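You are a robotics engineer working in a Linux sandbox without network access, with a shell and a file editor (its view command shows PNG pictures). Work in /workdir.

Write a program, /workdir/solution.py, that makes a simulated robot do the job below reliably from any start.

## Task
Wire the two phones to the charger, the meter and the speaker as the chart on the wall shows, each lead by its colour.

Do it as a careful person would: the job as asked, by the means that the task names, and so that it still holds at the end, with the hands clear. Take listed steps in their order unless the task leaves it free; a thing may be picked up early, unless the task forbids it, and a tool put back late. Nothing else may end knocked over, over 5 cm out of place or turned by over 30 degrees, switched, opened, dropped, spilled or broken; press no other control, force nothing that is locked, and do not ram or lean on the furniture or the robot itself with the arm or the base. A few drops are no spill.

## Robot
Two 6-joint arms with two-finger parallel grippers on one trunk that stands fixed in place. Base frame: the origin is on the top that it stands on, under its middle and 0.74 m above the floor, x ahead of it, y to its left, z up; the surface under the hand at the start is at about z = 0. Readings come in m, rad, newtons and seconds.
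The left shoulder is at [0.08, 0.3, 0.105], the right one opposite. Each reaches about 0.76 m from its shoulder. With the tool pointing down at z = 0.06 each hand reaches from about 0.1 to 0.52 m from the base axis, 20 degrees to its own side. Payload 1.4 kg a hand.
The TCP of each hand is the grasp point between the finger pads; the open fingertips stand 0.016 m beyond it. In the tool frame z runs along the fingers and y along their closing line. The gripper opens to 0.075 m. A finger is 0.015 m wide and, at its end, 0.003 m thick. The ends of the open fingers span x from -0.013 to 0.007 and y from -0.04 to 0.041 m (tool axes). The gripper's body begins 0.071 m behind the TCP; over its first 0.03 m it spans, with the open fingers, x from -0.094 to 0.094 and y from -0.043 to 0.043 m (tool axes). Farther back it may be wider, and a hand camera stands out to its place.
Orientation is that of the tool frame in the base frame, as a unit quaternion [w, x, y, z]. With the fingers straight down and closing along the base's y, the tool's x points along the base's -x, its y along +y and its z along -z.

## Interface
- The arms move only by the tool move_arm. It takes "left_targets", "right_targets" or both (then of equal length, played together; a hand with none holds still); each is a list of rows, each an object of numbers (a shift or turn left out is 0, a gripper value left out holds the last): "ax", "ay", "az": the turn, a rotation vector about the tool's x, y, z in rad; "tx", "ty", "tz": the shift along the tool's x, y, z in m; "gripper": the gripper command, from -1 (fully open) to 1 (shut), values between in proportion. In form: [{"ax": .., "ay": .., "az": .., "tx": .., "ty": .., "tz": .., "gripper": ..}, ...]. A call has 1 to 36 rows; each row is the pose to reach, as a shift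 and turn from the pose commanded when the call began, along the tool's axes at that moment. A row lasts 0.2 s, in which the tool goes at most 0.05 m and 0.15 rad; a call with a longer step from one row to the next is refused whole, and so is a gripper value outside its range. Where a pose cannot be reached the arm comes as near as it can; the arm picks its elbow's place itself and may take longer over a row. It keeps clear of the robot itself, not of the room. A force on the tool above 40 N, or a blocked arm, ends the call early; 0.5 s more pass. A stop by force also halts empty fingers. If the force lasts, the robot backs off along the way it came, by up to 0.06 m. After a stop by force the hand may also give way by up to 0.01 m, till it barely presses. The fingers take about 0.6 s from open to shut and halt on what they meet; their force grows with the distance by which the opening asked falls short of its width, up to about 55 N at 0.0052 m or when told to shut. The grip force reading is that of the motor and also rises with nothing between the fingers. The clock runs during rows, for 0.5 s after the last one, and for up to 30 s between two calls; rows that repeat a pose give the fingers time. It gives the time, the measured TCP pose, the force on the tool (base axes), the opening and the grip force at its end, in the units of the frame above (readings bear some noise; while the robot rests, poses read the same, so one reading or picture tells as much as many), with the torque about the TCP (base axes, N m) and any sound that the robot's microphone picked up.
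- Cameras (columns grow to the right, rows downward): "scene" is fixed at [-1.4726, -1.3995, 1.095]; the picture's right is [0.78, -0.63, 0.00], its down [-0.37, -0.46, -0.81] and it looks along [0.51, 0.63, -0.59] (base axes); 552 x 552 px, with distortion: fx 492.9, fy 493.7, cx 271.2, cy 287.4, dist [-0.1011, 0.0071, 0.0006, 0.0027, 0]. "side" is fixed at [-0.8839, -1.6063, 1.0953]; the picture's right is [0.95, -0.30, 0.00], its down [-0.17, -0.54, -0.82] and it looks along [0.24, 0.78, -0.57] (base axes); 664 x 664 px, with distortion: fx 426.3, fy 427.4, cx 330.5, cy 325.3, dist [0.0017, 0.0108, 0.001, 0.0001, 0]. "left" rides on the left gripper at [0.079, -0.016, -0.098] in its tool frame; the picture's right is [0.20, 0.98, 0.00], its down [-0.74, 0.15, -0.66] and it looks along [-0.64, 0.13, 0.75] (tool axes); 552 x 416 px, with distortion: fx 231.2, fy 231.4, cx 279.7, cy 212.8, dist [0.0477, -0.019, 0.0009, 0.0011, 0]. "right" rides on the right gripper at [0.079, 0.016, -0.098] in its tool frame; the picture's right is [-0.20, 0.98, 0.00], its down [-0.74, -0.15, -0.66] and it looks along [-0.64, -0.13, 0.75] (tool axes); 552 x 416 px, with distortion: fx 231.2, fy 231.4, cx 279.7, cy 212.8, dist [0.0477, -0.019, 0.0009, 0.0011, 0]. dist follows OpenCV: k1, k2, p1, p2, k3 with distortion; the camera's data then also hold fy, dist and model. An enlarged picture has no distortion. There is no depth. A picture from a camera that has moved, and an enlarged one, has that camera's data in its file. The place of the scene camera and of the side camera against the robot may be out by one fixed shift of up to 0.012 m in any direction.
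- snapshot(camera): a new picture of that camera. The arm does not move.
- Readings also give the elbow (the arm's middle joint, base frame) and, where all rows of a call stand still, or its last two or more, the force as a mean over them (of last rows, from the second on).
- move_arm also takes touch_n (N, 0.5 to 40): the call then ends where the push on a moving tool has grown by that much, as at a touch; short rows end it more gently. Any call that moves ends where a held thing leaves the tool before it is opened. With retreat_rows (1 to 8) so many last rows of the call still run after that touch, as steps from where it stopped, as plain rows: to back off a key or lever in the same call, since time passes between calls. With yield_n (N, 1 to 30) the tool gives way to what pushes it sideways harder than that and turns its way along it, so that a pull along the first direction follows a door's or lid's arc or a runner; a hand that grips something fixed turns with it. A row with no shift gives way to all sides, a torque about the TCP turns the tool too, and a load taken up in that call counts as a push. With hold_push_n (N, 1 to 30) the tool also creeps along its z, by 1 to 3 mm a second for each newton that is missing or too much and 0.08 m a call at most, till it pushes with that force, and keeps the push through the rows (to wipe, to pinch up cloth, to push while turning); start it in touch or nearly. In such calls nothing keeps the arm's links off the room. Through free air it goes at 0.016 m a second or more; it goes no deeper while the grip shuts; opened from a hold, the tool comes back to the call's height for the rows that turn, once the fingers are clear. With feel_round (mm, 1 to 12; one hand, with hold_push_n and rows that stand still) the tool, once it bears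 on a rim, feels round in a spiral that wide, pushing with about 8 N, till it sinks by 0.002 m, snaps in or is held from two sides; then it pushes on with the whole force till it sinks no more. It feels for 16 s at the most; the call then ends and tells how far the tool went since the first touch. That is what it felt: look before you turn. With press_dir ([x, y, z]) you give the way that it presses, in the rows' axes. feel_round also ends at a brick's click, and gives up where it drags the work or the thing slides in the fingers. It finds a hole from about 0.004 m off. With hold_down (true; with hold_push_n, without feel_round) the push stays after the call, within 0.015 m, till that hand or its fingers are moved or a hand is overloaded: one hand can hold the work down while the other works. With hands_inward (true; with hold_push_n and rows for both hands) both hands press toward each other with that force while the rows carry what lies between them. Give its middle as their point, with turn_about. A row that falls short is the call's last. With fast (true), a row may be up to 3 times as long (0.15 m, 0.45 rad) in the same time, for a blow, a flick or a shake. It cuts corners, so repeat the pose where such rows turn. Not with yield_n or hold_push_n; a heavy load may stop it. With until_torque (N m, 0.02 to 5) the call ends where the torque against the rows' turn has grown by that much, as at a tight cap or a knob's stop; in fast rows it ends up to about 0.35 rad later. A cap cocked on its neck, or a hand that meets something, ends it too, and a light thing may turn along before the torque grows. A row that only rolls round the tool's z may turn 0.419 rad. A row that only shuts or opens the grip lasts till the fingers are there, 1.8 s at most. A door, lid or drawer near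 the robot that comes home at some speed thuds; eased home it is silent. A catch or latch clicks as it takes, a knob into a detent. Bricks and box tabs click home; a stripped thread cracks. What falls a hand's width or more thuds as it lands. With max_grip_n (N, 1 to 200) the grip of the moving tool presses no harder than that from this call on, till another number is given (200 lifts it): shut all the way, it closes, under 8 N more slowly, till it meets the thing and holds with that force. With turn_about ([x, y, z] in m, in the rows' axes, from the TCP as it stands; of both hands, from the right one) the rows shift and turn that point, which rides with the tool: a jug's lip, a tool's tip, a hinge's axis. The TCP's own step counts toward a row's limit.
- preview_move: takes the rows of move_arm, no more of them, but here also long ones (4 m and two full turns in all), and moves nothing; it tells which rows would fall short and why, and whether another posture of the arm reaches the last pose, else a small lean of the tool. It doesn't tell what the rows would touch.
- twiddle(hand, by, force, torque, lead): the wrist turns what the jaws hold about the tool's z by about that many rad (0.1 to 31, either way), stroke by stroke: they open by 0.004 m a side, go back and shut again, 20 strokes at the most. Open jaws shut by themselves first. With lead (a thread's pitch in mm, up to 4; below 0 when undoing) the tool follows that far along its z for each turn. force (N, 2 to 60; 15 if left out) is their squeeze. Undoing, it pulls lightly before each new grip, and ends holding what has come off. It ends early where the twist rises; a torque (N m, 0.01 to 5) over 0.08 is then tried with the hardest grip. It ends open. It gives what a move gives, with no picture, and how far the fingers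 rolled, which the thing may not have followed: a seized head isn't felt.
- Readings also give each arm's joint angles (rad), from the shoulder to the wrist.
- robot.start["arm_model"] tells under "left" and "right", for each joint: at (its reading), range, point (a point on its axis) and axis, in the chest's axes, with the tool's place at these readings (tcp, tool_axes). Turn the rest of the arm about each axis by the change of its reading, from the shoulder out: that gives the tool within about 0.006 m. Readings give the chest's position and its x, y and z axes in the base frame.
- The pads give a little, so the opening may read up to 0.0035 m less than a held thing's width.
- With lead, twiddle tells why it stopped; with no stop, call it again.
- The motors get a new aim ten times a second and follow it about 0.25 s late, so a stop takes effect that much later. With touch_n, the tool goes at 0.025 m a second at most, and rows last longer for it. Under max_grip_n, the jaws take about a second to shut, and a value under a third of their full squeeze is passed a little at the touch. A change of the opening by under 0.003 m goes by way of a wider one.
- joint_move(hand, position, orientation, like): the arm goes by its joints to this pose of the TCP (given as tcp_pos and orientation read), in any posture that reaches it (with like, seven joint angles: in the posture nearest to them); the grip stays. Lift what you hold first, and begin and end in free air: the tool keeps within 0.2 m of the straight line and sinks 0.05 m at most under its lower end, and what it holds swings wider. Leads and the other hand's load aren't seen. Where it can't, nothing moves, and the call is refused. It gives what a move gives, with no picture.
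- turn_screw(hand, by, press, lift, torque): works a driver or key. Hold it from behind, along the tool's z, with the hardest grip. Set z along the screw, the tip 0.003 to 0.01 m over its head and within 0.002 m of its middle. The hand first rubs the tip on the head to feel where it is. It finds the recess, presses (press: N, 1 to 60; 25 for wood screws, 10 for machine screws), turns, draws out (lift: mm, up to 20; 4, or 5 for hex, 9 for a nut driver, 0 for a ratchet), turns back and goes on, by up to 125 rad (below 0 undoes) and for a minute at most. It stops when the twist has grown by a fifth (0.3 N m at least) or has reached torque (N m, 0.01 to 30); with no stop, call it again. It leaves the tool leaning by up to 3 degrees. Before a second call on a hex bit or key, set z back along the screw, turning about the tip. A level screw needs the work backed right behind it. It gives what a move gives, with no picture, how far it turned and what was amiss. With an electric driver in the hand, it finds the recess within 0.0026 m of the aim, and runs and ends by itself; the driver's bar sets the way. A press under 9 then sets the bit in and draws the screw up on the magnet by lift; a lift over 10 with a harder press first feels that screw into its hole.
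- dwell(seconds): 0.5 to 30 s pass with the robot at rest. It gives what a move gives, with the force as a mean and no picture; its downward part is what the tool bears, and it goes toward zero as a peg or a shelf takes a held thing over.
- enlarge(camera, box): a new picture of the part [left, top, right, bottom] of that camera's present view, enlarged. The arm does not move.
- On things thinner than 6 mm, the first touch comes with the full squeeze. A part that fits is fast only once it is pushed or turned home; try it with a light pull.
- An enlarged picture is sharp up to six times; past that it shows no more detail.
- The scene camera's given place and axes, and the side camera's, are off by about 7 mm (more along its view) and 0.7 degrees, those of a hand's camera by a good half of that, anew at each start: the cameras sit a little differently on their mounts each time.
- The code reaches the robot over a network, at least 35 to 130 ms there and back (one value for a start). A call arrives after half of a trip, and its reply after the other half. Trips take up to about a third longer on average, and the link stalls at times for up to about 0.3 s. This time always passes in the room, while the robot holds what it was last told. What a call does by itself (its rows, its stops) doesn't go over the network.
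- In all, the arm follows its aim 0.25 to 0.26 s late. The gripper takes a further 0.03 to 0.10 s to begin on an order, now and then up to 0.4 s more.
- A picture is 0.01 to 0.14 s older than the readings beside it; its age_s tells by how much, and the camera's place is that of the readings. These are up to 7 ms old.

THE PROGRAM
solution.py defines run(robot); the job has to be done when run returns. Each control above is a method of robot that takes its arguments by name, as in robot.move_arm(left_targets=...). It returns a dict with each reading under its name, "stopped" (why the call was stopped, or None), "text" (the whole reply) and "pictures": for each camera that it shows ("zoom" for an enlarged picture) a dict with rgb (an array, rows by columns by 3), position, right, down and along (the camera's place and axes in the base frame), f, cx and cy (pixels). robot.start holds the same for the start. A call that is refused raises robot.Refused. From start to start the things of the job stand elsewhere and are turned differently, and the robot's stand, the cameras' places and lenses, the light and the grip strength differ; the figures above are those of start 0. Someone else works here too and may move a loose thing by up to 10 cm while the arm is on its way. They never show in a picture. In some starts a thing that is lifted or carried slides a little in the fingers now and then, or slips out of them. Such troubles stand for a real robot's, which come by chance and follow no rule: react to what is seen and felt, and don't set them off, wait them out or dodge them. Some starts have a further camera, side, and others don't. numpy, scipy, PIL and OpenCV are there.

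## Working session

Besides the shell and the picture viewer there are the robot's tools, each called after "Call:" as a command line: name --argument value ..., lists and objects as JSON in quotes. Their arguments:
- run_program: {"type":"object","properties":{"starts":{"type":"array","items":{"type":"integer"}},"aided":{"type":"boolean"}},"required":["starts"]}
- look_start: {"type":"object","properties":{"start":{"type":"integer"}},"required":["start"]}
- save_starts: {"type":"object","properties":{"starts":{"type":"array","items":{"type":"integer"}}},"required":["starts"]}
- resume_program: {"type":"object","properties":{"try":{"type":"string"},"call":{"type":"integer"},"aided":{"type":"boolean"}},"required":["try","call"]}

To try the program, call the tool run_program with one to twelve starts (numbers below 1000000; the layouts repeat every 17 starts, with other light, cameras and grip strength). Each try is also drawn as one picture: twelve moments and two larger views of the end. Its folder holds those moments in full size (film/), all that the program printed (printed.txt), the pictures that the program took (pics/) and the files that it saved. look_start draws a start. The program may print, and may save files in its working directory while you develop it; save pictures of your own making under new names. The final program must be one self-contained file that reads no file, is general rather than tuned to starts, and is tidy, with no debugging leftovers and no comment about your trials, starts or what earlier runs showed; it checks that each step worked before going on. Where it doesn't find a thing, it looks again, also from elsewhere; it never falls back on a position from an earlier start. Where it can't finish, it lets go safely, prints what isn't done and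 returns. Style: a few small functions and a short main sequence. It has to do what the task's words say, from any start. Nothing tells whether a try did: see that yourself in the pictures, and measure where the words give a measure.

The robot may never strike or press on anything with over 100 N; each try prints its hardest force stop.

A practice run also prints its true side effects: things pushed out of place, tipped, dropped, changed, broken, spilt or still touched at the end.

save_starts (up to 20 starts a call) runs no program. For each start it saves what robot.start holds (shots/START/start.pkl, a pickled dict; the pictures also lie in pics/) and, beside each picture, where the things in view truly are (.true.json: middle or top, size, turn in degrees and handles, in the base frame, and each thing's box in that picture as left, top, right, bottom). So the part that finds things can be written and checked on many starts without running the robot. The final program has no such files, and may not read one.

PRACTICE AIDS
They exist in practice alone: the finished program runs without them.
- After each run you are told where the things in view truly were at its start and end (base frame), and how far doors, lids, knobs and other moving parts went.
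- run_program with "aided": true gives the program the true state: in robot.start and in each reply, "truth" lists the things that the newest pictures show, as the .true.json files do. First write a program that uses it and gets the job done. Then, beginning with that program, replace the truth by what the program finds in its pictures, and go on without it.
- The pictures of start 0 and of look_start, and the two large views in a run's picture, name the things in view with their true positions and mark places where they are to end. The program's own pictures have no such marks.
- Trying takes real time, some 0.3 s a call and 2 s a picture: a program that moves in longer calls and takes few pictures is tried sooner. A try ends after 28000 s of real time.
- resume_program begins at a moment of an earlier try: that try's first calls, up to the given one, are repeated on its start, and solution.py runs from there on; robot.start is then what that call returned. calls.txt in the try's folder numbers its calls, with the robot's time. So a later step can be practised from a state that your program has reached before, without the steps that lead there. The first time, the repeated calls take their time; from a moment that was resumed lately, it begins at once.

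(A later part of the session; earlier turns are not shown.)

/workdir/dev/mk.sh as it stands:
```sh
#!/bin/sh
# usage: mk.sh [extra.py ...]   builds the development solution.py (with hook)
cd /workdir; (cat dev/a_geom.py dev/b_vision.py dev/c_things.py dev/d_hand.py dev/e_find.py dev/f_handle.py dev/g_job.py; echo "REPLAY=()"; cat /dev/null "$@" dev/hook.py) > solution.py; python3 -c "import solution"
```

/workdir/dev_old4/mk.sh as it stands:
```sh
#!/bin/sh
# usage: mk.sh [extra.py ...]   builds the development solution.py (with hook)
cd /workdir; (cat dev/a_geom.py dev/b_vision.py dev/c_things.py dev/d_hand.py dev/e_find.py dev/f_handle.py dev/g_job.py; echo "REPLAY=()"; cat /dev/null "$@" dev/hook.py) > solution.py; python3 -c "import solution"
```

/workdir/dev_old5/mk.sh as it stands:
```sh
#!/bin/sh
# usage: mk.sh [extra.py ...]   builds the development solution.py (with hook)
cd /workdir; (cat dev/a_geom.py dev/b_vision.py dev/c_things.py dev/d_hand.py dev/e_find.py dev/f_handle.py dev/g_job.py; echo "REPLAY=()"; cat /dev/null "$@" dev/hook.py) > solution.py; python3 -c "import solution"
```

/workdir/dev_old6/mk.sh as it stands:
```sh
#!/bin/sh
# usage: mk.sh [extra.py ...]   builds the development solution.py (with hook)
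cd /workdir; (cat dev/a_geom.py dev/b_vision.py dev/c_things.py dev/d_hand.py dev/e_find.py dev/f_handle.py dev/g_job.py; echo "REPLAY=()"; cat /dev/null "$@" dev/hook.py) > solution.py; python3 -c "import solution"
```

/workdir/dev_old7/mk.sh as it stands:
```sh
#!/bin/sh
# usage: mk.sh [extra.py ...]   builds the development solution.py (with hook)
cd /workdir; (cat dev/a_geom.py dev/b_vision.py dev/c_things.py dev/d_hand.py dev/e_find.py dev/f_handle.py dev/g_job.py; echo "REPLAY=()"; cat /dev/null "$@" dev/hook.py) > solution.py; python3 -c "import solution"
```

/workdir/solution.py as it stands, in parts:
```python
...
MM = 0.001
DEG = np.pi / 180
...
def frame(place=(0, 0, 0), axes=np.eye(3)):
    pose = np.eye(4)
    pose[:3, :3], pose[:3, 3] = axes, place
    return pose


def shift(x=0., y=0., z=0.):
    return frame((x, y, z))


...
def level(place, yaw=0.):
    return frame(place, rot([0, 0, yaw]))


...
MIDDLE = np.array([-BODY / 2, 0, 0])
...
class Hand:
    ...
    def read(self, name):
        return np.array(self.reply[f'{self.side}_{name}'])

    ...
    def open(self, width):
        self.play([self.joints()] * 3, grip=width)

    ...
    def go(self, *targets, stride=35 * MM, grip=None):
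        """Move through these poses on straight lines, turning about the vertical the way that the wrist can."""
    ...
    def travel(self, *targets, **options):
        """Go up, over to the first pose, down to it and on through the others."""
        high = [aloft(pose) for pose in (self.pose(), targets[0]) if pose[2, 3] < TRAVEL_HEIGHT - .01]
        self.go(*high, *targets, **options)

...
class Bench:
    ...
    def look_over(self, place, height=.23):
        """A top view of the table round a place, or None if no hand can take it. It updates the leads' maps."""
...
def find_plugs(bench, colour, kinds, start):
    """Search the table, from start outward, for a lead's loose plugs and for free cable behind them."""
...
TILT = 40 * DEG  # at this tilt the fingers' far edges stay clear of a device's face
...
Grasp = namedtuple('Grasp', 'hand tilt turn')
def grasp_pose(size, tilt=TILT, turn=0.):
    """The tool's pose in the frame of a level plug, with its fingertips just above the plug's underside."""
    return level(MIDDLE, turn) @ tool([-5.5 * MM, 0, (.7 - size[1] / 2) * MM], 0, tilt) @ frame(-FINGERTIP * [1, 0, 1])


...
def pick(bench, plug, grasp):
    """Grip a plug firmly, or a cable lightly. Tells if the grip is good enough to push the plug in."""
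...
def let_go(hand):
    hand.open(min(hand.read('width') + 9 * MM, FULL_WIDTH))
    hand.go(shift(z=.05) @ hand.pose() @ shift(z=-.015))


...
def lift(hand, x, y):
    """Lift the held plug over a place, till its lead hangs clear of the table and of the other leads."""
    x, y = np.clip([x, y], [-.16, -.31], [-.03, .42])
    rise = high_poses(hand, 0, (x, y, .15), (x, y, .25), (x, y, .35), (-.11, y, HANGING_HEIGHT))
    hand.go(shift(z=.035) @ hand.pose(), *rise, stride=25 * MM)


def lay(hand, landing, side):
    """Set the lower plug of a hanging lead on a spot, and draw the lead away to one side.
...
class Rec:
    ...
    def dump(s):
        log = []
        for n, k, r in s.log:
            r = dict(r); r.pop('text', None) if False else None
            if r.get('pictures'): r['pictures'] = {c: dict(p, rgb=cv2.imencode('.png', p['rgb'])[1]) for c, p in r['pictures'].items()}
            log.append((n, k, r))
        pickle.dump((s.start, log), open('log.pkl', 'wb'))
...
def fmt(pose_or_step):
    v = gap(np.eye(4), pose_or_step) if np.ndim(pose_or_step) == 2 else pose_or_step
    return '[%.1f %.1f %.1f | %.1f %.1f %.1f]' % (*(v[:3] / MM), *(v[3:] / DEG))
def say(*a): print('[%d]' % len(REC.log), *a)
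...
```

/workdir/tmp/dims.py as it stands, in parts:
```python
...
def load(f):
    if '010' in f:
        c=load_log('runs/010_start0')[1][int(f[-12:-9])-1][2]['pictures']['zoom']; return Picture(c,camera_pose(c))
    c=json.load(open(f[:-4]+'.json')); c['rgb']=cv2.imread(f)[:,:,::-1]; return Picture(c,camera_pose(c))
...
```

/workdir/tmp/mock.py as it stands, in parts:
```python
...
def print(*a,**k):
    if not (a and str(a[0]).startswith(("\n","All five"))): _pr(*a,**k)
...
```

View /workdir/tmp/m.jpg

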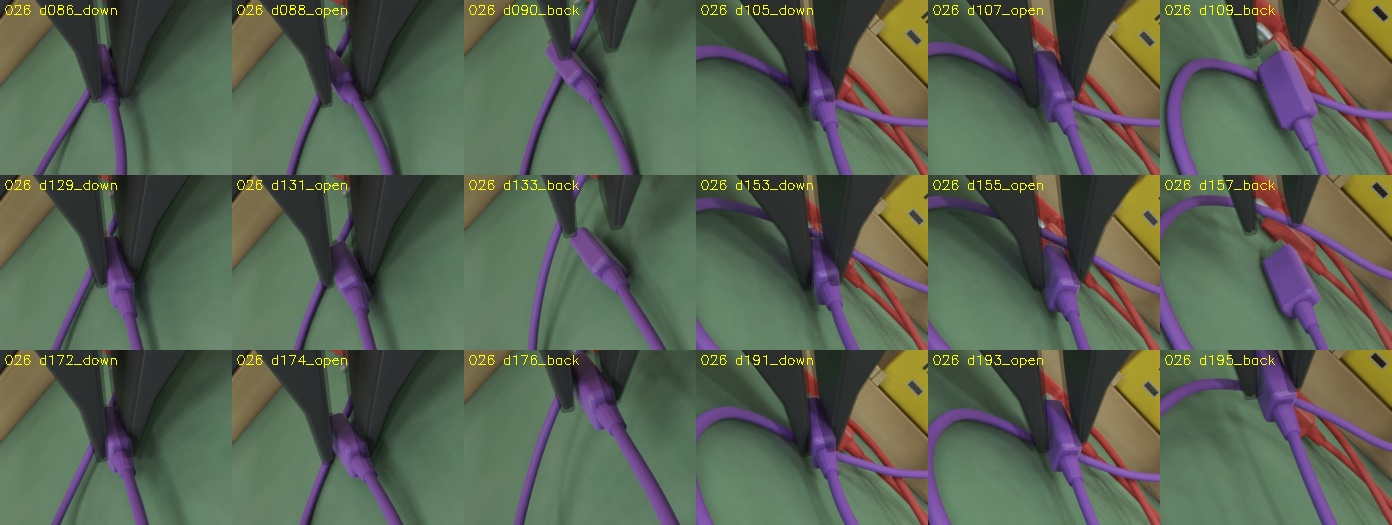

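```bash
cd /workdir && cat > dev/x11.py <<'EOF'
REPLAY=('/workdir/runs/025_start76', 53)
def plug_in(bench, plug, socket):
    hand = bench.hand; grasp = Grasp(hand, TILT, 0); side = 1
    landing = np.array([-.15, -.1, .004])
    for name in 'AACAC':
      try:
        lift(hand, -.12, -.12)
        box = [215, 110, 375, 270]
        hand.robot.enlarge(camera='scene', box=box)
        lay(hand, landing - [0, side * .045, 0], side)
        pose = level(landing + [0, side * .045, .002]) @ frame(-MIDDLE) @ grasp_pose(plug.size, grasp.tilt)
        hand.travel(shift(z=.02) @ pose, stride=25 * MM); hand.go(pose, stride=8 * MM); let_go(hand)
        bench.look_over(landing - [.07, 0, 0])
        plugs = [p for p in find_plugs(bench, 'purple', ['A', 'C'], landing) if p.kind != 'cable']
        say('RESULT', plug.kind, [(p.size, fmt(p.pose)) for p in plugs])
        plug = next(p for p in plugs if p.kind == name); side = 1 if name == 'A' else -1
        grasp = Grasp(hand, 22 * DEG, 0)
        pick(bench, plug, grasp)
      except (Trouble, StopIteration) as t:
        say('TROUBLE', name, repr(t)); break
    print('\n' * 3 + ' ' * 3000 + '.')
    raise RuntimeError('done')
EOF
sh dev/mk.sh dev/x11.py; python3 - <<'EOF'
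import pickle,numpy as np
s,l=pickle.load(open('/workdir/runs/025_start76/log.pkl','rb'))
print(list(s['pictures']))
c=s['pictures']['scene']
for p in ([.34,-.07,.46],[.34,-.07,.05]):
    d=np.array(p)-c['position']; x,y,z=d@c['right'],d@c['down'],d@c['along']; print(c['cx']+c['f']*x/z,c['cy']+c['f']*y/z, c['rgb'].shape, c['position'])
EOF
cat > tmp/harv3.py <<'EOF'
# first survey of a run -> tmp/surv/LAYOUT.pkl
import sys,os,pickle,io,contextlib,time
run=os.path.abspath(sys.argv[1]); d='/tmp/hv_'+os.path.basename(run); os.makedirs(d,exist_ok=True); os.chdir(d)
G={'__name__':'x'}; exec(compile(open(run+'/solution.py').read(),'s','exec'),G)
np=G['np']; G['REPLAY']=(run,10**9); out=[]
def show(name,p,*items):
    if name=='over': out.append(dict(p.__dict__))
    if len(out)==3: raise SystemExit
G['show']=show; G['Rec'].dump=lambda s:None
try:
    with contextlib.redirect_stdout(io.StringIO()): G['run'](None)
except SystemExit: pass
os.makedirs('/workdir/tmp/surv',exist_ok=True)
pickle.dump(out,open('/workdir/tmp/surv/%d.pkl'%(int(run.split('start')[1])%17),'wb')); print(run,len(out))
EOF
ls -d runs/0[12][0-9]_* | awk -F'start' '{print $2%17, $0}' | sort -n | awk '{a[$1]=$2} END{for(k in a) print k, a[k]}' | sort -n
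```

```text
['scene', 'right', 'left', 'side']
411.62891415523654 112.91171655709229 (552, 552, 3) [-1.2928 -1.2577  1.2921]
393.96581813481424 196.45032575362535 (552, 552, 3) [-1.2928 -1.2577  1.2921]
0 runs/025_start85
1 runs/016_start18
2 runs/019_start2
3 runs/016_start20
4 runs/016_start21
5 runs/018_start5
6 runs/022_start40
7 runs/025_start92
8 runs/026_start76
9 runs/018_start9
10 runs/022_start44
12 runs/025_start97
13 runs/018_start13
14 runs/016_start31
15 runs/016_start32
16 runs/024_start50
```

```bash
cd /workdir && ls && wc -l dev/*.py && cat dev/x11.py && cat dev/mk.sh
```

```text
dev
dev_old1
dev_old2
dev_old3
dev_old4
dev_old5
dev_old6
dev_old7
pics
runs
shots
solution.py
start0
tmp
    81 dev/a_geom.py
   214 dev/b_vision.py
    36 dev/base.py
   101 dev/c_things.py
   235 dev/d_hand.py
    17 dev/e1.py
    16 dev/e2.py
    19 dev/e3.py
    22 dev/e4.py
    13 dev/e5.py
   154 dev/e_find.py
   359 dev/f_handle.py
   222 dev/g_job.py
    90 dev/geo0.py
    55 dev/hook.py
    11 dev/t1.py
    45 dev/t2.py
    45 dev/t3.py
    22 dev/t4.py
    25 dev/t5.py
   121 dev/vis0.py
    22 dev/x1.py
    32 dev/x10.py
    22 dev/x11.py
    65 dev/x2.py
    78 dev/x3.py
   102 dev/x4.py
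    16 dev/x5.py
     9 dev/x6.py
    33 dev/x7.py
    41 dev/x8.py
    37 dev/x9.py
  2360 total
REPLAY=('/workdir/runs/025_start76', 53)
def plug_in(bench, plug, socket):
    hand = bench.hand; grasp = Grasp(hand, TILT, 0); side = 1
    landing = np.array([-.15, -.1, .004])
    for name in 'AACAC':
      try:
        lift(hand, -.12, -.12)
        box = [215, 110, 375, 270]
        hand.robot.enlarge(camera='scene', box=box)
        lay(hand, landing - [0, side * .045, 0], side)
        pose = level(landing + [0, side * .045, .002]) @ frame(-MIDDLE) @ grasp_pose(plug.size, grasp.tilt)
        hand.travel(shift(z=.02) @ pose, stride=25 * MM); hand.go(pose, stride=8 * MM); let_go(hand)
        bench.look_over(landing - [.07, 0, 0])
        plugs = [p for p in find_plugs(bench, 'purple', ['A', 'C'], landing) if p.kind != 'cable']
        say('RESULT', plug.kind, [(p.size, fmt(p.pose)) for p in plugs])
        plug = next(p for p in plugs if p.kind == name); side = 1 if name == 'A' else -1
        grasp = Grasp(hand, 22 * DEG, 0)
        pick(bench, plug, grasp)
      except (Trouble, StopIteration) as t:
        say('TROUBLE', name, repr(t)); break
    print('\n' * 3 + ' ' * 3000 + '.')
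    raise RuntimeError('done')
#!/bin/sh
# usage: mk.sh [extra.py ...]   builds the development solution.py (with hook)
cd /workdir; (cat dev/a_geom.py dev/b_vision.py dev/c_things.py dev/d_hand.py dev/e_find.py dev/f_handle.py dev/g_job.py; echo "REPLAY=()"; cat /dev/null "$@" dev/hook.py) > solution.py; python3 -c "import solution"
```

```bash
cd /workdir && cat dev/g_job.py dev/f_handle.py
```

```text
# ---------------------------------------------------------------- the leads

LOOP_DEPTH, LOOP_MARGIN = -.2, .015  # how far a connected lead's loop reaches, behind and beside its sockets
SPAN = .22  # plugs of one lead that are farther apart drag each other
SIDING = np.array([-.1, .35, 0])  # beside the shelf, where a lead can wait out of the way
MOST_MOVES, ROUNDS = 10, 3
Move = namedtuple('Move', 'cost plug grasp socket direct goal')


class Lead:
    """A lead with its two sockets, left one first."""

    def __init__(self, colour, sockets):
        self.colour, self.sockets = colour, sockets
        self.ys = [socket_pose(name)[1, 3] for name in sockets]
        self.place = np.array([-.12, np.mean(self.ys), 0])  # where its loose plugs were last
        self.moves_aside = 0

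    def loose(self, bench):
        return [name for name in self.sockets if name not in bench.seated]

    def other(self, socket):
        return self.sockets[socket == self.sockets[0]]

    def side(self, socket):
        """1 for the left end and -1 for the right one."""
        return 1 if socket == self.sockets[0] else -1

    def covers(self, place):
        """Whether its loop will lie over a place."""
        return place[0] > LOOP_DEPTH and min(self.ys) - LOOP_MARGIN < place[1] < max(self.ys) + LOOP_MARGIN

    def costs(self, bench, hand, side, anchor):
        """For each spot on the table, how badly it suits a plug that belongs to one side of its other end's place."""
        others = bench.clutter(set(LEAD_COLOURS) - {self.colour})
        risk = cv2.GaussianBlur(cv2.dilate(others, np.ones((27, 35))), (0, 0), 13)[::10, ::10].ravel()
        (x, y, _), beside, from_base = SPOTS.T, (SPOTS[:, 1] - anchor[1]) * side, SPOTS + hand.errors[18:]
        barred = (x > -.08) | (y < -.32) | (y > .42) | (hand.outward * from_base[:, 1] < -.16)
        awkward = (beside < .05) | (norm(SPOTS - anchor, axis=1) > SPAN) | (from_base[:, 0] < .27)
        for arm, lean in product(bench.hands, (0, .05 * side)):
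            awkward |= norm((from_base - arm.points[0] - [0, lean, 0])[:, :2], axis=1) < .265
        return np.hypot(x + .12, beside - .08) + .35 * risk + .4 * awkward + barred


def read_chart(bench):
    """The leads that the chart on the wall shows."""
    for x, y in ((-.12, -.03), (-.06, -.03), (-.12, .04)):
        bench.hand.travel(tool((x, y, .23), 0, 80 * DEG))
        picture = bench.hand.look(np.array([.2, -.035, .2]), .52)
        show('chart', picture)  #D
        colours = chart_colours(picture)
        if colours:
            return [Lead(colour, [name for name, line in zip(SOCKETS, colours) if line == colour])
                    for colour in LEAD_COLOURS]
    raise Trouble('the chart cannot be read')


def choose_lead(bench, leads):
    """The lead whose loop will lie over the fewest of the others, and the leftmost of those, or None."""
    views = [view for y in (.2, -.02, -.24)[::bench.hand.outward] if (view := bench.look_over([-.13, y]))]
    seen = {lead: [middle(pose) for view in views for pose in spot_plugs(view, lead.colour, .77)] for lead in leads}
    for lead in filter(seen.get, leads):
        lead.place = np.median(seen[lead], 0)
        say('survey', lead.colour, np.round(np.array(seen[lead])[:, :2] * 1000).astype(int).tolist())  #D
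    buried = {lead: [other for other in leads if other is not lead and any(map(lead.covers, seen[other]))]
              for lead in leads}
    lead = min(leads, key=lambda lead: (len(buried[lead]), -max([other.place[1] for other in buried[lead]] or [0])))
    say('ORDER', lead.colour, {lead.colour: [other.colour for other in buried[lead]] for lead in leads})  #D
    return lead, max(buried[lead], key=lambda other: other.place[1], default=None)


def snag(bench, leads, plug):
    """How badly other leads, above all connected ones, cross a plug's cable close behind it."""
    behind = np.arange(.03, .13, MM)
    pixels = TopView.pixels(carry(plug.pose, grid(-behind, np.arange(-6, 7, 3) * MM, [0]))).reshape(len(behind), -1, 2)
    return max((.5 if lead.loose(bench) else 3) * (peek(bench.maps[lead.colour], pixels).mean(1) * (.13 - behind)).max()
               for lead in leads if lead.colour != plug.colour) / .1


def sockets_for(bench, lead, plug):
    """The free sockets that suit a plug. A lead keeps the bend that it lay in, so its left end belongs on the left."""
    fitting = [name for name in lead.loose(bench) if plug.kind in (SOCKETS[name][1], 'cable')]
    if len(fitting) < 2:
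        return fitting
    beside = grid(np.linspace(-.16, 0, 80), np.r_[-.08:-.012:MM, .013:.081:MM], [0])
    rest = peek(bench.maps[lead.colour], TopView.pixels(carry(plug.pose @ plug.ahead, beside)))
    say('  side', lead.colour, fmt(plug.pose), round(rest[beside[:, 1] > 0].sum()), round(rest[beside[:, 1] < 0].sum()))  #D
    return [fitting[int(rest @ np.sign(beside[:, 1]) > 0)]]


def possible_moves(bench, leads, lead, plug, aside):
    """The ways to take a plug straight into a socket, or else to a better spot or aside, with their costs.

    A move with a goal lifts the whole lead. Only a plain grip does that, as others would kink the cable.
    """
    both_loose, grip = len(lead.loose(bench)) == 2, grasp_pose(plug.size)
    for grasp, socket in product(possible_grasps(bench, plug), sockets_for(bench, lead, plug)):
        hand, seat, side = grasp.hand, socket_pose(socket), lead.side(socket)
        goal = SIDING + [0, .04 * side, 0] if aside else seat[:3, 3]
        outward = hand.outward * (goal[1] + hand.errors[19])
        leeway = hand.leeway(upright(plug.pose) @ grip, seat @ grip, shift(0, 0, .06) @ seat @ grip)
        plain = plug.kind != 'cable' and not on_edge(plug) and not grasp.turn
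        direct = plain and not aside and grasp.tilt == TILT and leeway > .08
        if direct:
            cost = .5 * max(.25 - leeway, 0) + .03 * (plug.kind != 'A')
        elif plug.kind == 'cable':
            cost = 2.3 + .2 * grasp.turn + grasp.tilt + 2 * (plug.pose[0, 3] > -.09) - .3 * outward
        else:
            cost = 1 + .8 * (not plain) + .1 * grasp.turn + abs(grasp.tilt - 22 * DEG) - .3 * outward
        cost += both_loose * snag(bench, leads, plug) + 2.5 * bench.tries(plug) - MM * (hand is bench.hand)
        if both_loose and plain:
            goal = goal + [0, hand.outward * max(-.1 - outward, 0), 0]
            yield Move(cost + lead.costs(bench, hand, -side, goal).min(), plug, grasp, socket, direct, goal)
        else:
            yield Move(cost, plug, grasp, socket, direct, None)


def lay_out(bench, lead, move):
    """Lift a lead clear and lay it down again; gives the spot of its other plug.

    The held plug first goes forward, so that cables that cross its own slide off behind it.
    """
    hand, side = move.grasp.hand, lead.side(move.socket)
    landing = SPOTS[np.argmin(lead.costs(bench, hand, -side, move.goal))]
    say('LAID', side, landing[:2] * 1000)  #D
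    lift(hand, *carry(move.plug.pose, [.1, 0, 0])[:2])
    lay(hand, landing, side)
    return landing


def make_move(bench, lead, move):
    """Pick up a plug, lay its lead out if that is due, and plug in or, failing that, lay the plug down.

    A plug that is twisted by its connected end is laid down on the other side of that.
    """
    plug, hand, side, other = move.plug, move.grasp.hand, lead.side(move.socket), lead.other(move.socket)
    say('MOVE', lead.colour, move.socket, move.plug.size, fmt(move.plug.pose), move.direct, hand.side, round(move.grasp.tilt / DEG), round(move.grasp.turn), 'cost %.2f' % move.cost, move.goal if move.goal is None else move.goal[:2] * 1000, hand.reply['clock'])  #D
    lead.place = middle(plug.pose @ plug.ahead)
    anchor = lead.place - [0, side * .08, 0]
    if other in bench.seated:
        anchor = socket_pose(other)[:3, 3]
        side = 1 if (lead.place[1] > anchor[1]) != (on_edge(plug) or curled(plug.pose @ plug.ahead)) else -1
    exact = pick(bench, plug, move.grasp)
    try:
        if move.goal is not None:
            lead.place = anchor = lay_out(bench, lead, move)
        if move.direct and exact:
            return plug_in(bench, plug, move.socket)
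    except bench.mishaps as mishap:
        if not hand.holds():
            raise
        print(f'Laying a plug down again: {mishap}')
    spot = put_down(bench, plug, move.grasp, lead.costs(bench, hand, side, anchor), anchor)
    lead.place = spot if other in bench.seated else (spot + anchor) / 2


def handle(bench, leads, lead, aside):
    """Make the cheapest move with a lead, again and again, till it has been laid aside or both ends are in."""
    for _ in range(MOST_MOVES):
        try:
            plugs = find_plugs(bench, lead.colour, [SOCKETS[name][1] for name in lead.loose(bench)], lead.place)
            moves = [move for plug in plugs for move in possible_moves(bench, leads, lead, plug, aside)]
            if not moves:
                return print(f'No loose {lead.colour} plug is in sight and within reach.')
            make_move(bench, lead, move := min(moves, key=lambda move: move.cost))
        except bench.mishaps as mishap:
            print(f'Trying again: {mishap}')
            with suppress(*bench.mishaps):
                let_go(bench.hand)
            continue
        if aside and move.goal is not None or not lead.loose(bench):
            return


def connect(bench, leads):
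    """Plug in the loose leads. One that would end up under another's loop is first laid aside."""
    waiting = [lead for lead in leads if lead.loose(bench)]
    while waiting:
        lead, in_the_way = choose_lead(bench, waiting)
        if in_the_way and in_the_way.moves_aside < 2 == len(in_the_way.loose(bench)):
            in_the_way.moves_aside += 1
            handle(bench, leads, in_the_way, aside=True)
        else:
            waiting.remove(lead)
            handle(bench, leads, lead, aside=False)


def inspect(bench, leads):
    """Look whether each plug is still in its socket."""
    colours = {name: lead.colour for lead in leads for name in lead.sockets}
    for y in (.135, -.04, -.205)[::bench.hand.outward]:
        view = bench.look_over([-.06, y])
        for name in [name for name in bench.seated if view and abs(socket_pose(name)[1, 3] - y) < .07]:
            seat, shape = socket_pose(name), plug_shape(PLUGS[SOCKETS[name][1]][:2], colours[name])
            picture = bench.hand.look(middle(seat), .08)
            picture.pose = view.pose
            pose, _, share = fit(shape, [picture], seat, spread((3, 1, 1), (1, 1, 1)), (4, 2, 1))
            say('inspect', name, fmt(gap(seat, pose)), round(share, 2), len(shape.outline(picture, pose)[0])); show('inspect', picture, (shape, pose))  #D
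            if share < .35 and len(shape.outline(picture, seat)[0]) > 40:
                bench.seated.remove(name)


def run(robot):
    bench, leads = Bench(robot), None
    for _ in range(ROUNDS):
        try:
            for hand in bench.hands * (not leads):
                calibrate(bench, hand)
            leads = leads or read_chart(bench)
            connect(bench, leads)
            inspect(bench, leads)
        except bench.mishaps as mishap:
            print(f'Starting over: {mishap}')
        if len(bench.seated) == len(SOCKETS):
            break
    with suppress(*bench.mishaps):
        bench.hand.park()
    empty = [name for name in SOCKETS if name not in bench.seated]
    print(f'Not plugged in: {", ".join(empty)}' if empty else 'All five leads are plugged in.')
    print('\n' * 3 + ' ' * 3000 + '.')  #D


# ---------------------------------------------------------------- the bench

SEARCH_PLACES = grid((-.11, -.24), np.linspace(-.33, .42, 7), [0])


class Bench:
    """Both hands, of which one works while the other is parked, and what is known of the table."""

    def __init__(self, robot):
        self.hands = [Hand(robot, 'right'), Hand(robot, 'left')]
        self.hand = None
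        self.mishaps = (Trouble, robot.Refused)
        self.seated = set()  # the sockets that have their plug
        self.tried = []  # the places where a grip is not to be counted on again
        self.maps = {colour: np.zeros(TABLE.shape[:2], np.float32) for colour in LEAD_COLOURS}

    def use(self, hand):
        if self.hand not in (None, hand):
            self.hand.park()
        self.hand = hand
        return hand

    def seated_boxes(self):
        return [carry(socket_pose(name), plug_box(PLUGS[SOCKETS[name][1]])) for name in self.seated]

    def clutter(self, colours):
        """A map of where leads of these colours were last seen."""
        return np.max([self.maps[colour] * (colour in colours) for colour in self.maps], 0)

    def tries(self, plug):
        return sum(norm(place - middle(plug.pose)) < 10 * MM for place in self.tried)

    def locate(self, point=None, size=None, tip=None):
        """A picture whose pose is put right by the shelf in it, and whether that worked."""
        picture = self.hand.look(point, size)
        for box in self.seated_boxes():
            picture.cover(grid(*box.T), 2 * MM)
        if tip is not None:
            picture.cover(carry(self.hand.pose() @ tip, grid((-.05, 0), (-.008, .008), (-.006, .006))), MM)
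        return picture, see_shelf(self.hand, picture)

    def look_over(self, place, height=.23):
        """A top view of the table round a place, or None if no hand can take it. It updates the leads' maps."""
        hands = sorted(self.hands, key=lambda hand: hand is not self.hand)
        for yaw, hand, tilt in product((0, 35, -35, 70, -70), hands, (12, 22, 0, -10)):
            pose = tool((0, 0, 0), yaw * DEG, tilt * DEG)
            sight = carry(pose, [-.36, 0, 1])
            pose = frame([*place[:2], 0] + height * sight / sight[2]) @ pose @ frame(-hand.eye[:3, 3])
            if hand.leeway(pose) > .08:
                self.use(hand).travel(pose)
                picture = self.locate()[0]
                show('over', picture)  #D
                view = TopView(picture)
                sharp = (view.free > 0) & (norm(TABLE[..., :2] - place[:2], axis=2) < height)
                for colour, shown in self.maps.items():
                    shown[sharp] = view.shows(colour)[sharp]
                return view
        return None


def calibrate(bench, hand):
    """Learn where the hand's camera, the arm and the shelf truly are."""
    if bench.hand:
        hand.errors[18:], hand.doubt[18:, 18:] = bench.hand.errors[18:], np.eye(3) * .012 ** 2
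    side, here = bench.use(hand).outward, hand.pose()[:3, 3]
    hand.go(tool(here + [-.04, -.03 * side, .1], 0, 40 * DEG), tool(here + [-.04, -.08 * side, .2], 0, 80 * DEG))
    hand.calibrate_eye()
    hand.go(tool(here + [-.08, -.2 * side, .06], 0, 35 * DEG))
    seen = bench.locate()[1]
    for x, y, z, yaw, tilt in ((-.1, .03, .12, 0, 30), (-.06, .15, .08, 15, 40), (-.13, .07, .08, -25, 45),
                               (-.15, .09, .14, 20, 20), (-.06, .03, .075, 0, 35)):
        hand.go(tool((x, side * y - hand.errors[19], z if seen else z + .06), side * yaw * DEG, tilt * DEG))
        seen += bench.locate()[1]
    say(hand.side, 'eye', hand.eye[:3, 3] * 1000, 'shelf', hand.errors[18:] * 1000, seen)  #D
    if seen < 2:
        raise Trouble('the shelf is not to be seen')


def sizes_of(kinds):
    """The sizes of these kinds of plug as they lie, flat or on edge."""
    return {PLUGS[kind][:2][::way]: kind for kind in kinds for way in (1, -1)}


def close_up(bench, view, pose):
    """An enlarged picture of a plug in a view that has just been taken."""
    picture = bench.hand.look(middle(pose), .1)
    picture.pose = view.pose
    return picture


def find_plugs(bench, colour, kinds, start):
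    """Search the table, from start outward, for a lead's loose plugs and for free cable behind them."""
    plugs, cables = [], []
    for looks, place in enumerate([start, *sorted(SEARCH_PLACES, key=lambda place: norm(place - start))]):
        view = bench.look_over(place)
        for rank, guess in enumerate(spot_plugs(view, colour, .55) if view else ()):
            if len(plugs) < len(kinds) and all(norm(middle(guess) - middle(plug.pose)) > 12 * MM for plug in plugs):
                plug = examine(close_up(bench, view, guess), colour, sizes_of(kinds), middle(guess))
                plugs += [plug] if plug else []
                if plug or rank < len(spot_plugs(view, colour, .75)):
                    cables += spot_cable(view, colour, guess @ shift(-.08), guess)
        if len(plugs) == len(kinds) or plugs and looks >= 1 or cables and looks >= 3:
            break
    return plugs + cables


# ---------------------------------------------------------------- gripping a plug

TILT = 40 * DEG  # at this tilt the fingers' far edges stay clear of a device's face
GRIP_ROOM, HANGING_HEIGHT = 10 * MM, .46
SHORTFALL = 1.2 * MM  # the arm stops about so far above its aim
OVER_CABLES = 3.5 * MM  # fingertips at this height pass over a cable that lies on the table
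SPOTS = TABLE[::10, ::10].reshape(-1, 3)
Grasp = namedtuple('Grasp', 'hand tilt turn')


def grasp_pose(size, tilt=TILT, turn=0.):
    """The tool's pose in the frame of a level plug, with its fingertips just above the plug's underside."""
    return level(MIDDLE, turn) @ tool([-5.5 * MM, 0, (.7 - size[1] / 2) * MM], 0, tilt) @ frame(-FINGERTIP * [1, 0, 1])


def upright(pose, most_roll=0, most_pitch=0):
    """A plug's pose, levelled about its middle till it leans by no more than so many degrees."""
    yaw, pitch, roll = Rotation.from_matrix(pose[:3, :3]).as_euler('ZYX', degrees=True)
    angles = yaw, np.clip(pitch, -most_pitch / 15, most_pitch), np.clip(.7 * roll, -most_roll, most_roll)
    return frame(middle(pose), Rotation.from_euler('ZYX', angles, degrees=True).as_matrix()) @ frame(-MIDDLE)


def on_edge(plug):
    return plug.size[0] < plug.size[1]


def clearance(bench, pose, width):
    """How far the gripper stays from the shelf, the devices, the seated plugs and the things beside the shelf."""
    finger = np.vstack([np.linspace(a, b, 6).reshape(-1, 3) for a, b in zip(FINGER, FINGER[1:])]) + [0, width / 2, 0]
    body = grid(np.linspace(-94, 94, 9), (-45, 0, 45), (-71, -100)) * MM
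    points = carry(pose, np.vstack([finger, finger * [1, -1, 1], body]))[:, None]
    boxes = np.array([*SHELF.solids, *bench.seated_boxes(), [[-.3, -1, -1], [1, SHELF_ENDS[0] * MM - .065, .025]]])
    return np.maximum(boxes[:, 0] - points, points - boxes[:, 1]).max(2).min()


def possible_grasps(bench, plug):
    """The ways to grip a plug that are within reach and clear, or else the least cramped one."""
    room = {}
    for turn, tilt, hand in product((0, np.pi), (TILT, 22 * DEG, 5 * DEG)[on_edge(plug):], bench.hands):
        pose = upright(plug.pose) @ grasp_pose(plug.size, tilt, turn)
        if hand.leeway(pose, aloft(pose)) > .05:
            room[Grasp(hand, tilt, turn)] = clearance(bench, pose, plug.size[0] * MM + GRIP_ROOM)
    return [grasp for grasp in room if room[grasp] >= min(3 * MM, max(room.values()))]


def look_close(bench, plug):
    """The pose to grip a plug in, as seen from just above it, and how much higher what lies beside it makes that."""
    picture = bench.hand.look(middle(plug.pose), .09)
    if plug.kind == 'cable':
        parts = spot_cable(TopView(picture), plug.colour, plug.pose, plug.pose @ plug.ahead)
        say(' cable', [fmt(gap(plug.pose, part.pose)) for part in parts]); show('cable', picture, *[(plug_shape(plug.size, plug.colour), part.pose) for part in parts[:1]])  #D
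        if not parts:
            raise Trouble(f'the {plug.colour} cable does not lie free')
        return shift(z=-3 * MM) @ parts[0].pose, 0
    seen = examine(picture, plug.colour, {plug.size: plug.kind}, middle(plug.pose))
    if not seen:
        raise Trouble(f'one {plug.colour} plug is no longer where it was')
    if covered(picture, seen) and bench.tries(plug) < 3:
        raise Trouble(f'another lead lies across one {plug.colour} plug')
    pose = upright(seen.pose, 14, 30)
    fingertips = carry(pose @ grasp_pose(plug.size), FINGERTIP * [1, 0, 1])[2]
    return shift(z=-SHORTFALL) @ pose, max(OVER_CABLES - fingertips, 0) * crowded(picture, seen)


def pick(bench, plug, grasp):
    """Grip a plug firmly, or a cable lightly. Tells if the grip is good enough to push the plug in."""
    hand = bench.use(grasp.hand)
    above = [shift(z=.06) @ upright(plug.pose) @ grasp_pose(plug.size, min(tilt * DEG, grasp.tilt), grasp.turn)
             for tilt in (15, 25, 40)]
    bench.tried.append(middle(plug.pose))
    hand.travel(max(above, key=lambda pose: hand.leeway(pose) > .05), grip=max(plug.size) * MM + GRIP_ROOM)
    pose, higher = look_close(bench, plug)
    grip = shift(z=higher) @ pose @ grasp_pose(plug.size, grasp.tilt, grasp.turn)
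    hand.go(shift(z=.02) @ grip)
    hand.go(grip, stride=7 * MM)
    say(' miss', fmt(gap(hand.pose(), grip)), 'higher', round(higher * 1000, 1))  #D
    if plug.kind == 'cable':
        hand.open(2 * MM)
        say(' width', hand.read('width') * 1000, plug.size, hand.read('gripper_force')); show('shut', hand.look(middle(plug.pose), .07))  #D
        return False
    hand.close(10)
    width = hand.read('width') / MM
    say(' width', width, plug.size, hand.read('gripper_force')); show('shut', hand.look(middle(plug.pose), .07))  #D
    if not plug.size[0] - 2.5 < width < max(plug.size) + 2.5:
        raise Trouble(f'the fingers do not close on one {plug.colour} plug alone')
    hand.close(200)
    bench.tried.pop()
    return higher < MM and width < plug.size[0] + 1


def let_go(hand):
    hand.open(min(hand.read('width') + 9 * MM, FULL_WIDTH))
    hand.go(shift(z=.05) @ hand.pose() @ shift(z=-.015))


def high_poses(hand, side, *places):
    """Poses in the air, with the held plug heading away from the shoulder, or to a side of that, and hardly up."""
    poses = []
    for place in places:
        x, y, _ = place + hand.errors[18:] - hand.points[0]
        options = (tool(place, np.arctan2(y, x) + aside * DEG, tilt * DEG) for aside, tilt in product(
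            dict.fromkeys((45 * side, 30 * side, 0, 25, -25)), (*range(40, 105, 5), 30, 20)))
        poses += islice((pose for pose in options if hand.leeway(pose) > .1), 1)
    if not poses:
        raise Trouble('a place is out of reach')
    return poses


def lift(hand, x, y):
    """Lift the held plug over a place, till its lead hangs clear of the table and of the other leads."""
    x, y = np.clip([x, y], [-.16, -.31], [-.03, .42])
    rise = high_poses(hand, 0, (x, y, .15), (x, y, .25), (x, y, .35), (-.11, y, HANGING_HEIGHT))
    hand.go(shift(z=.035) @ hand.pose(), *rise, stride=25 * MM)


def lay(hand, landing, side):
    """Set the lower plug of a hanging lead on a spot, and draw the lead away to one side.

    The upper plug heads to that side, so that the lower one falls the same way up.
    """
    top, = high_poses(hand, side, (*landing[:2], HANGING_HEIGHT))
    x, y, _ = carry(level(landing, heading(top)), [.04, 0, 0]) - [.012, side * .007, 0]
    hand.go(*high_poses(hand, side, (x, y, HANGING_HEIGHT)), stride=20 * MM)
    hand.robot.dwell(seconds=1)
    hand.go(*high_poses(hand, side, (x, y, .38), (x - .04, y + side * .09, .27), (x - .06, y + side * .11, .2)),
            stride=15 * MM)


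def curled(pose):
    return abs(heading(pose)) > 85 * DEG


def put_down(bench, plug, grasp, costs, anchor):
    """Lay the held plug on the cheapest spot within reach; gives that spot. One on its edge is tipped over.

    A held cable gets no farther from the lead's other end, at anchor, and is hardly turned.
    """
    hand, tip_over = grasp.hand, on_edge(plug) * RNG.choice((-1, 1)) * 40 * DEG
    grip = frame(-MIDDLE, rot([tip_over, 0, 0])) @ inv(plug.ahead) @ grasp_pose(plug.size, grasp.tilt, grasp.turn)
    yaws, best_yaw, tether = np.arange(-3, 4) * 40 * DEG, .05 * heading(plug.pose), 1
    if plug.kind == 'cable':
        best_yaw = np.clip(heading(plug.pose @ plug.ahead), -.7, .7)
        tether = max(norm(hand.pose()[:3, 3] - anchor) + .01, .2)
    for choice in np.argsort(costs[:, None] + .15 * np.abs(yaws - best_yaw), None)[:1500]:
        spot, yaw = SPOTS[choice // len(yaws)], yaws[choice % len(yaws)]
        pose = level([*spot[:2], (plug.size[1] / 2 + 1.5) * MM], yaw) @ grip
        if norm(pose[:3, 3] - anchor) < tether and hand.leeway(pose, aloft(pose)) > .08:
            say('PUT', spot * 1000, round(yaw / DEG), round(float(costs[choice // len(yaws)]), 3))  #D
            hand.travel(shift(z=.02) @ pose, stride=25 * MM)
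            hand.go(pose, stride=8 * MM)
            let_go(hand)
            return spot
    raise Trouble(f'there is no room for one {plug.colour} plug')


# ---------------------------------------------------------------- plugging in

STIFFNESS = np.array([80, 80, 80, 10, 10, 10])  # of the joints, in N m per radian
STAND_OFF, AIM_HIGH = 3 * MM, .6 * MM


def see_held(hand, plug):
    """Measure the plug's pose in the fingers."""
    prior = hand.pose() @ inv(grasp_pose(plug.size)) @ shift(y=hand.outward * .5 * MM)
    picture, shape = hand.look(middle(prior), .045), plug_shape(plug.size, plug.colour)
    if plug.colour != 'black':
        hand.hide_fingers(picture, [-hand.outward])
    pose, _, share = fit(shape, [picture], prior, spread((3.5, .4, 2), (1, 3, .7), MIDDLE), (5, 3, 2, 1, 1))
    x, _, z, _, pitch, _ = gap(prior @ frame(MIDDLE), pose @ frame(MIDDLE))
    say(' held', fmt(gap(prior, pose)), round(share, 2)); show('held', picture, (shape, pose))  #D
    if share < .4 or abs(x) > 6 * MM or z < -4 * MM or abs(pitch) > 6 * DEG:
        raise Trouble(f'one {plug.colour} plug has shifted in the fingers')
    return inv(hand.pose()) @ pose


def see_tip(bench, tip, seat):
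    """The pose of the held plug's tip in the frame of its socket."""
    picture, seen = bench.locate(seat[:3, 3], .22, tip)
    if not seen:
        raise Trouble('a socket is not to be seen')
    return inv(seat) @ picture.pose @ inv(bench.hand.eye) @ tip


def aim(bench, tip, seat, goal):
    """Bring the tip to a pose in front of its socket; gives the pose that it came to."""
    pose = see_tip(bench, tip, seat)
    for allowed in np.array([.6, .7, .8, .9, 1.1]) * MM:
        bench.hand.glide(gap(pose @ inv(tip), goal @ inv(tip)), np.array([.02, 0, 0]))
        pose = see_tip(bench, tip, seat)
        say(' aim', fmt(gap(goal, pose)))  #D
        if np.abs(gap(goal, pose)[1:3]).max() < allowed:
            break
    return pose


def push(bench, tip, length, seat, pose):
    """Push the plug with growing force till it snaps home; if it does not, draw it back. Tells if it is home.

    The joints are soft, so each is turned on by as much as the force will bend it back.
    """
    hand = bench.hand
    start, sent, hand.heard = shift(-pose[0, 3]) @ hand.pose(), hand.joints(), ''

    def press(depth, force):
        nonlocal sent
        before, joints = sent, hand.reach(shift(depth) @ start, sent)
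        tcp, rates = hand.forward(joints)
        sent = joints + rates.T @ np.r_[force, 0, 0, np.cross(tcp[:3, :3] @ tip[:3, 3], [force, 0, 0])] / STIFFNESS
        try:
            hand.play(np.linspace(before, sent, 5)[[0, 1, 2, 3, 4, 4]])
        except bench.mishaps:
            if not hand.holds() and 'snap' not in hand.heard:
                raise
            sent = hand.joints()

    def tip_now():
        place = (inv(seat) @ bench.locate(seat[:3, 3], .22, tip)[0].pose @ inv(hand.eye) @ tip)[:3, 3]
        say('  push', force, fmt(shift(*place)), hand.read('ft_force'), hand.heard)  #D
        return place

    depth = 0
    for force in (0, 2, 4.5, 7, 10, 13, 16, 20):
        press(np.clip(depth, 0, .014) + 2 * MM, force)
        depth, *aside = tip_now() - [0, 0, AIM_HIGH]
        if 'snap' in hand.heard:
            press(depth, 0)
            return True
        if depth > length + 3 * MM or force > 4 and depth < 2 * MM and (np.abs(aside).max() > 2.2 * MM or force > 12):
            break
    for force in (0, -4, -8, -12):
        press(-10 * MM, force)
        if tip_now()[0] < -4 * MM:
            break
    press(-20 * MM, 0)
    return False


def plug_in(bench, plug, socket):
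    """Measure the held plug against the plain front of the shelf, aim it and push it home."""
    hand, seat, length = bench.hand, socket_pose(socket), PLUGS[plug.kind][2] * MM
    showing = shift(-.058, seat[1, 3], .02) @ grasp_pose(plug.size)
    hand.travel(showing, stride=25 * MM)
    for higher in (0, .6 * MM, 0):
        tip = see_held(hand, plug) @ shift(length)
        hand.go(seat @ shift(-.022) @ inv(tip), stride=15 * MM)
        if push(bench, tip, length, seat, aim(bench, tip, seat, shift(-STAND_OFF, 0, AIM_HIGH + higher))):
            bench.seated.add(socket)
            say('SEATED', socket)  #D
            return let_go(hand)
        hand.go(showing, stride=15 * MM)
    raise Trouble(f'the {plug.colour} plug does not go into {socket}')
```

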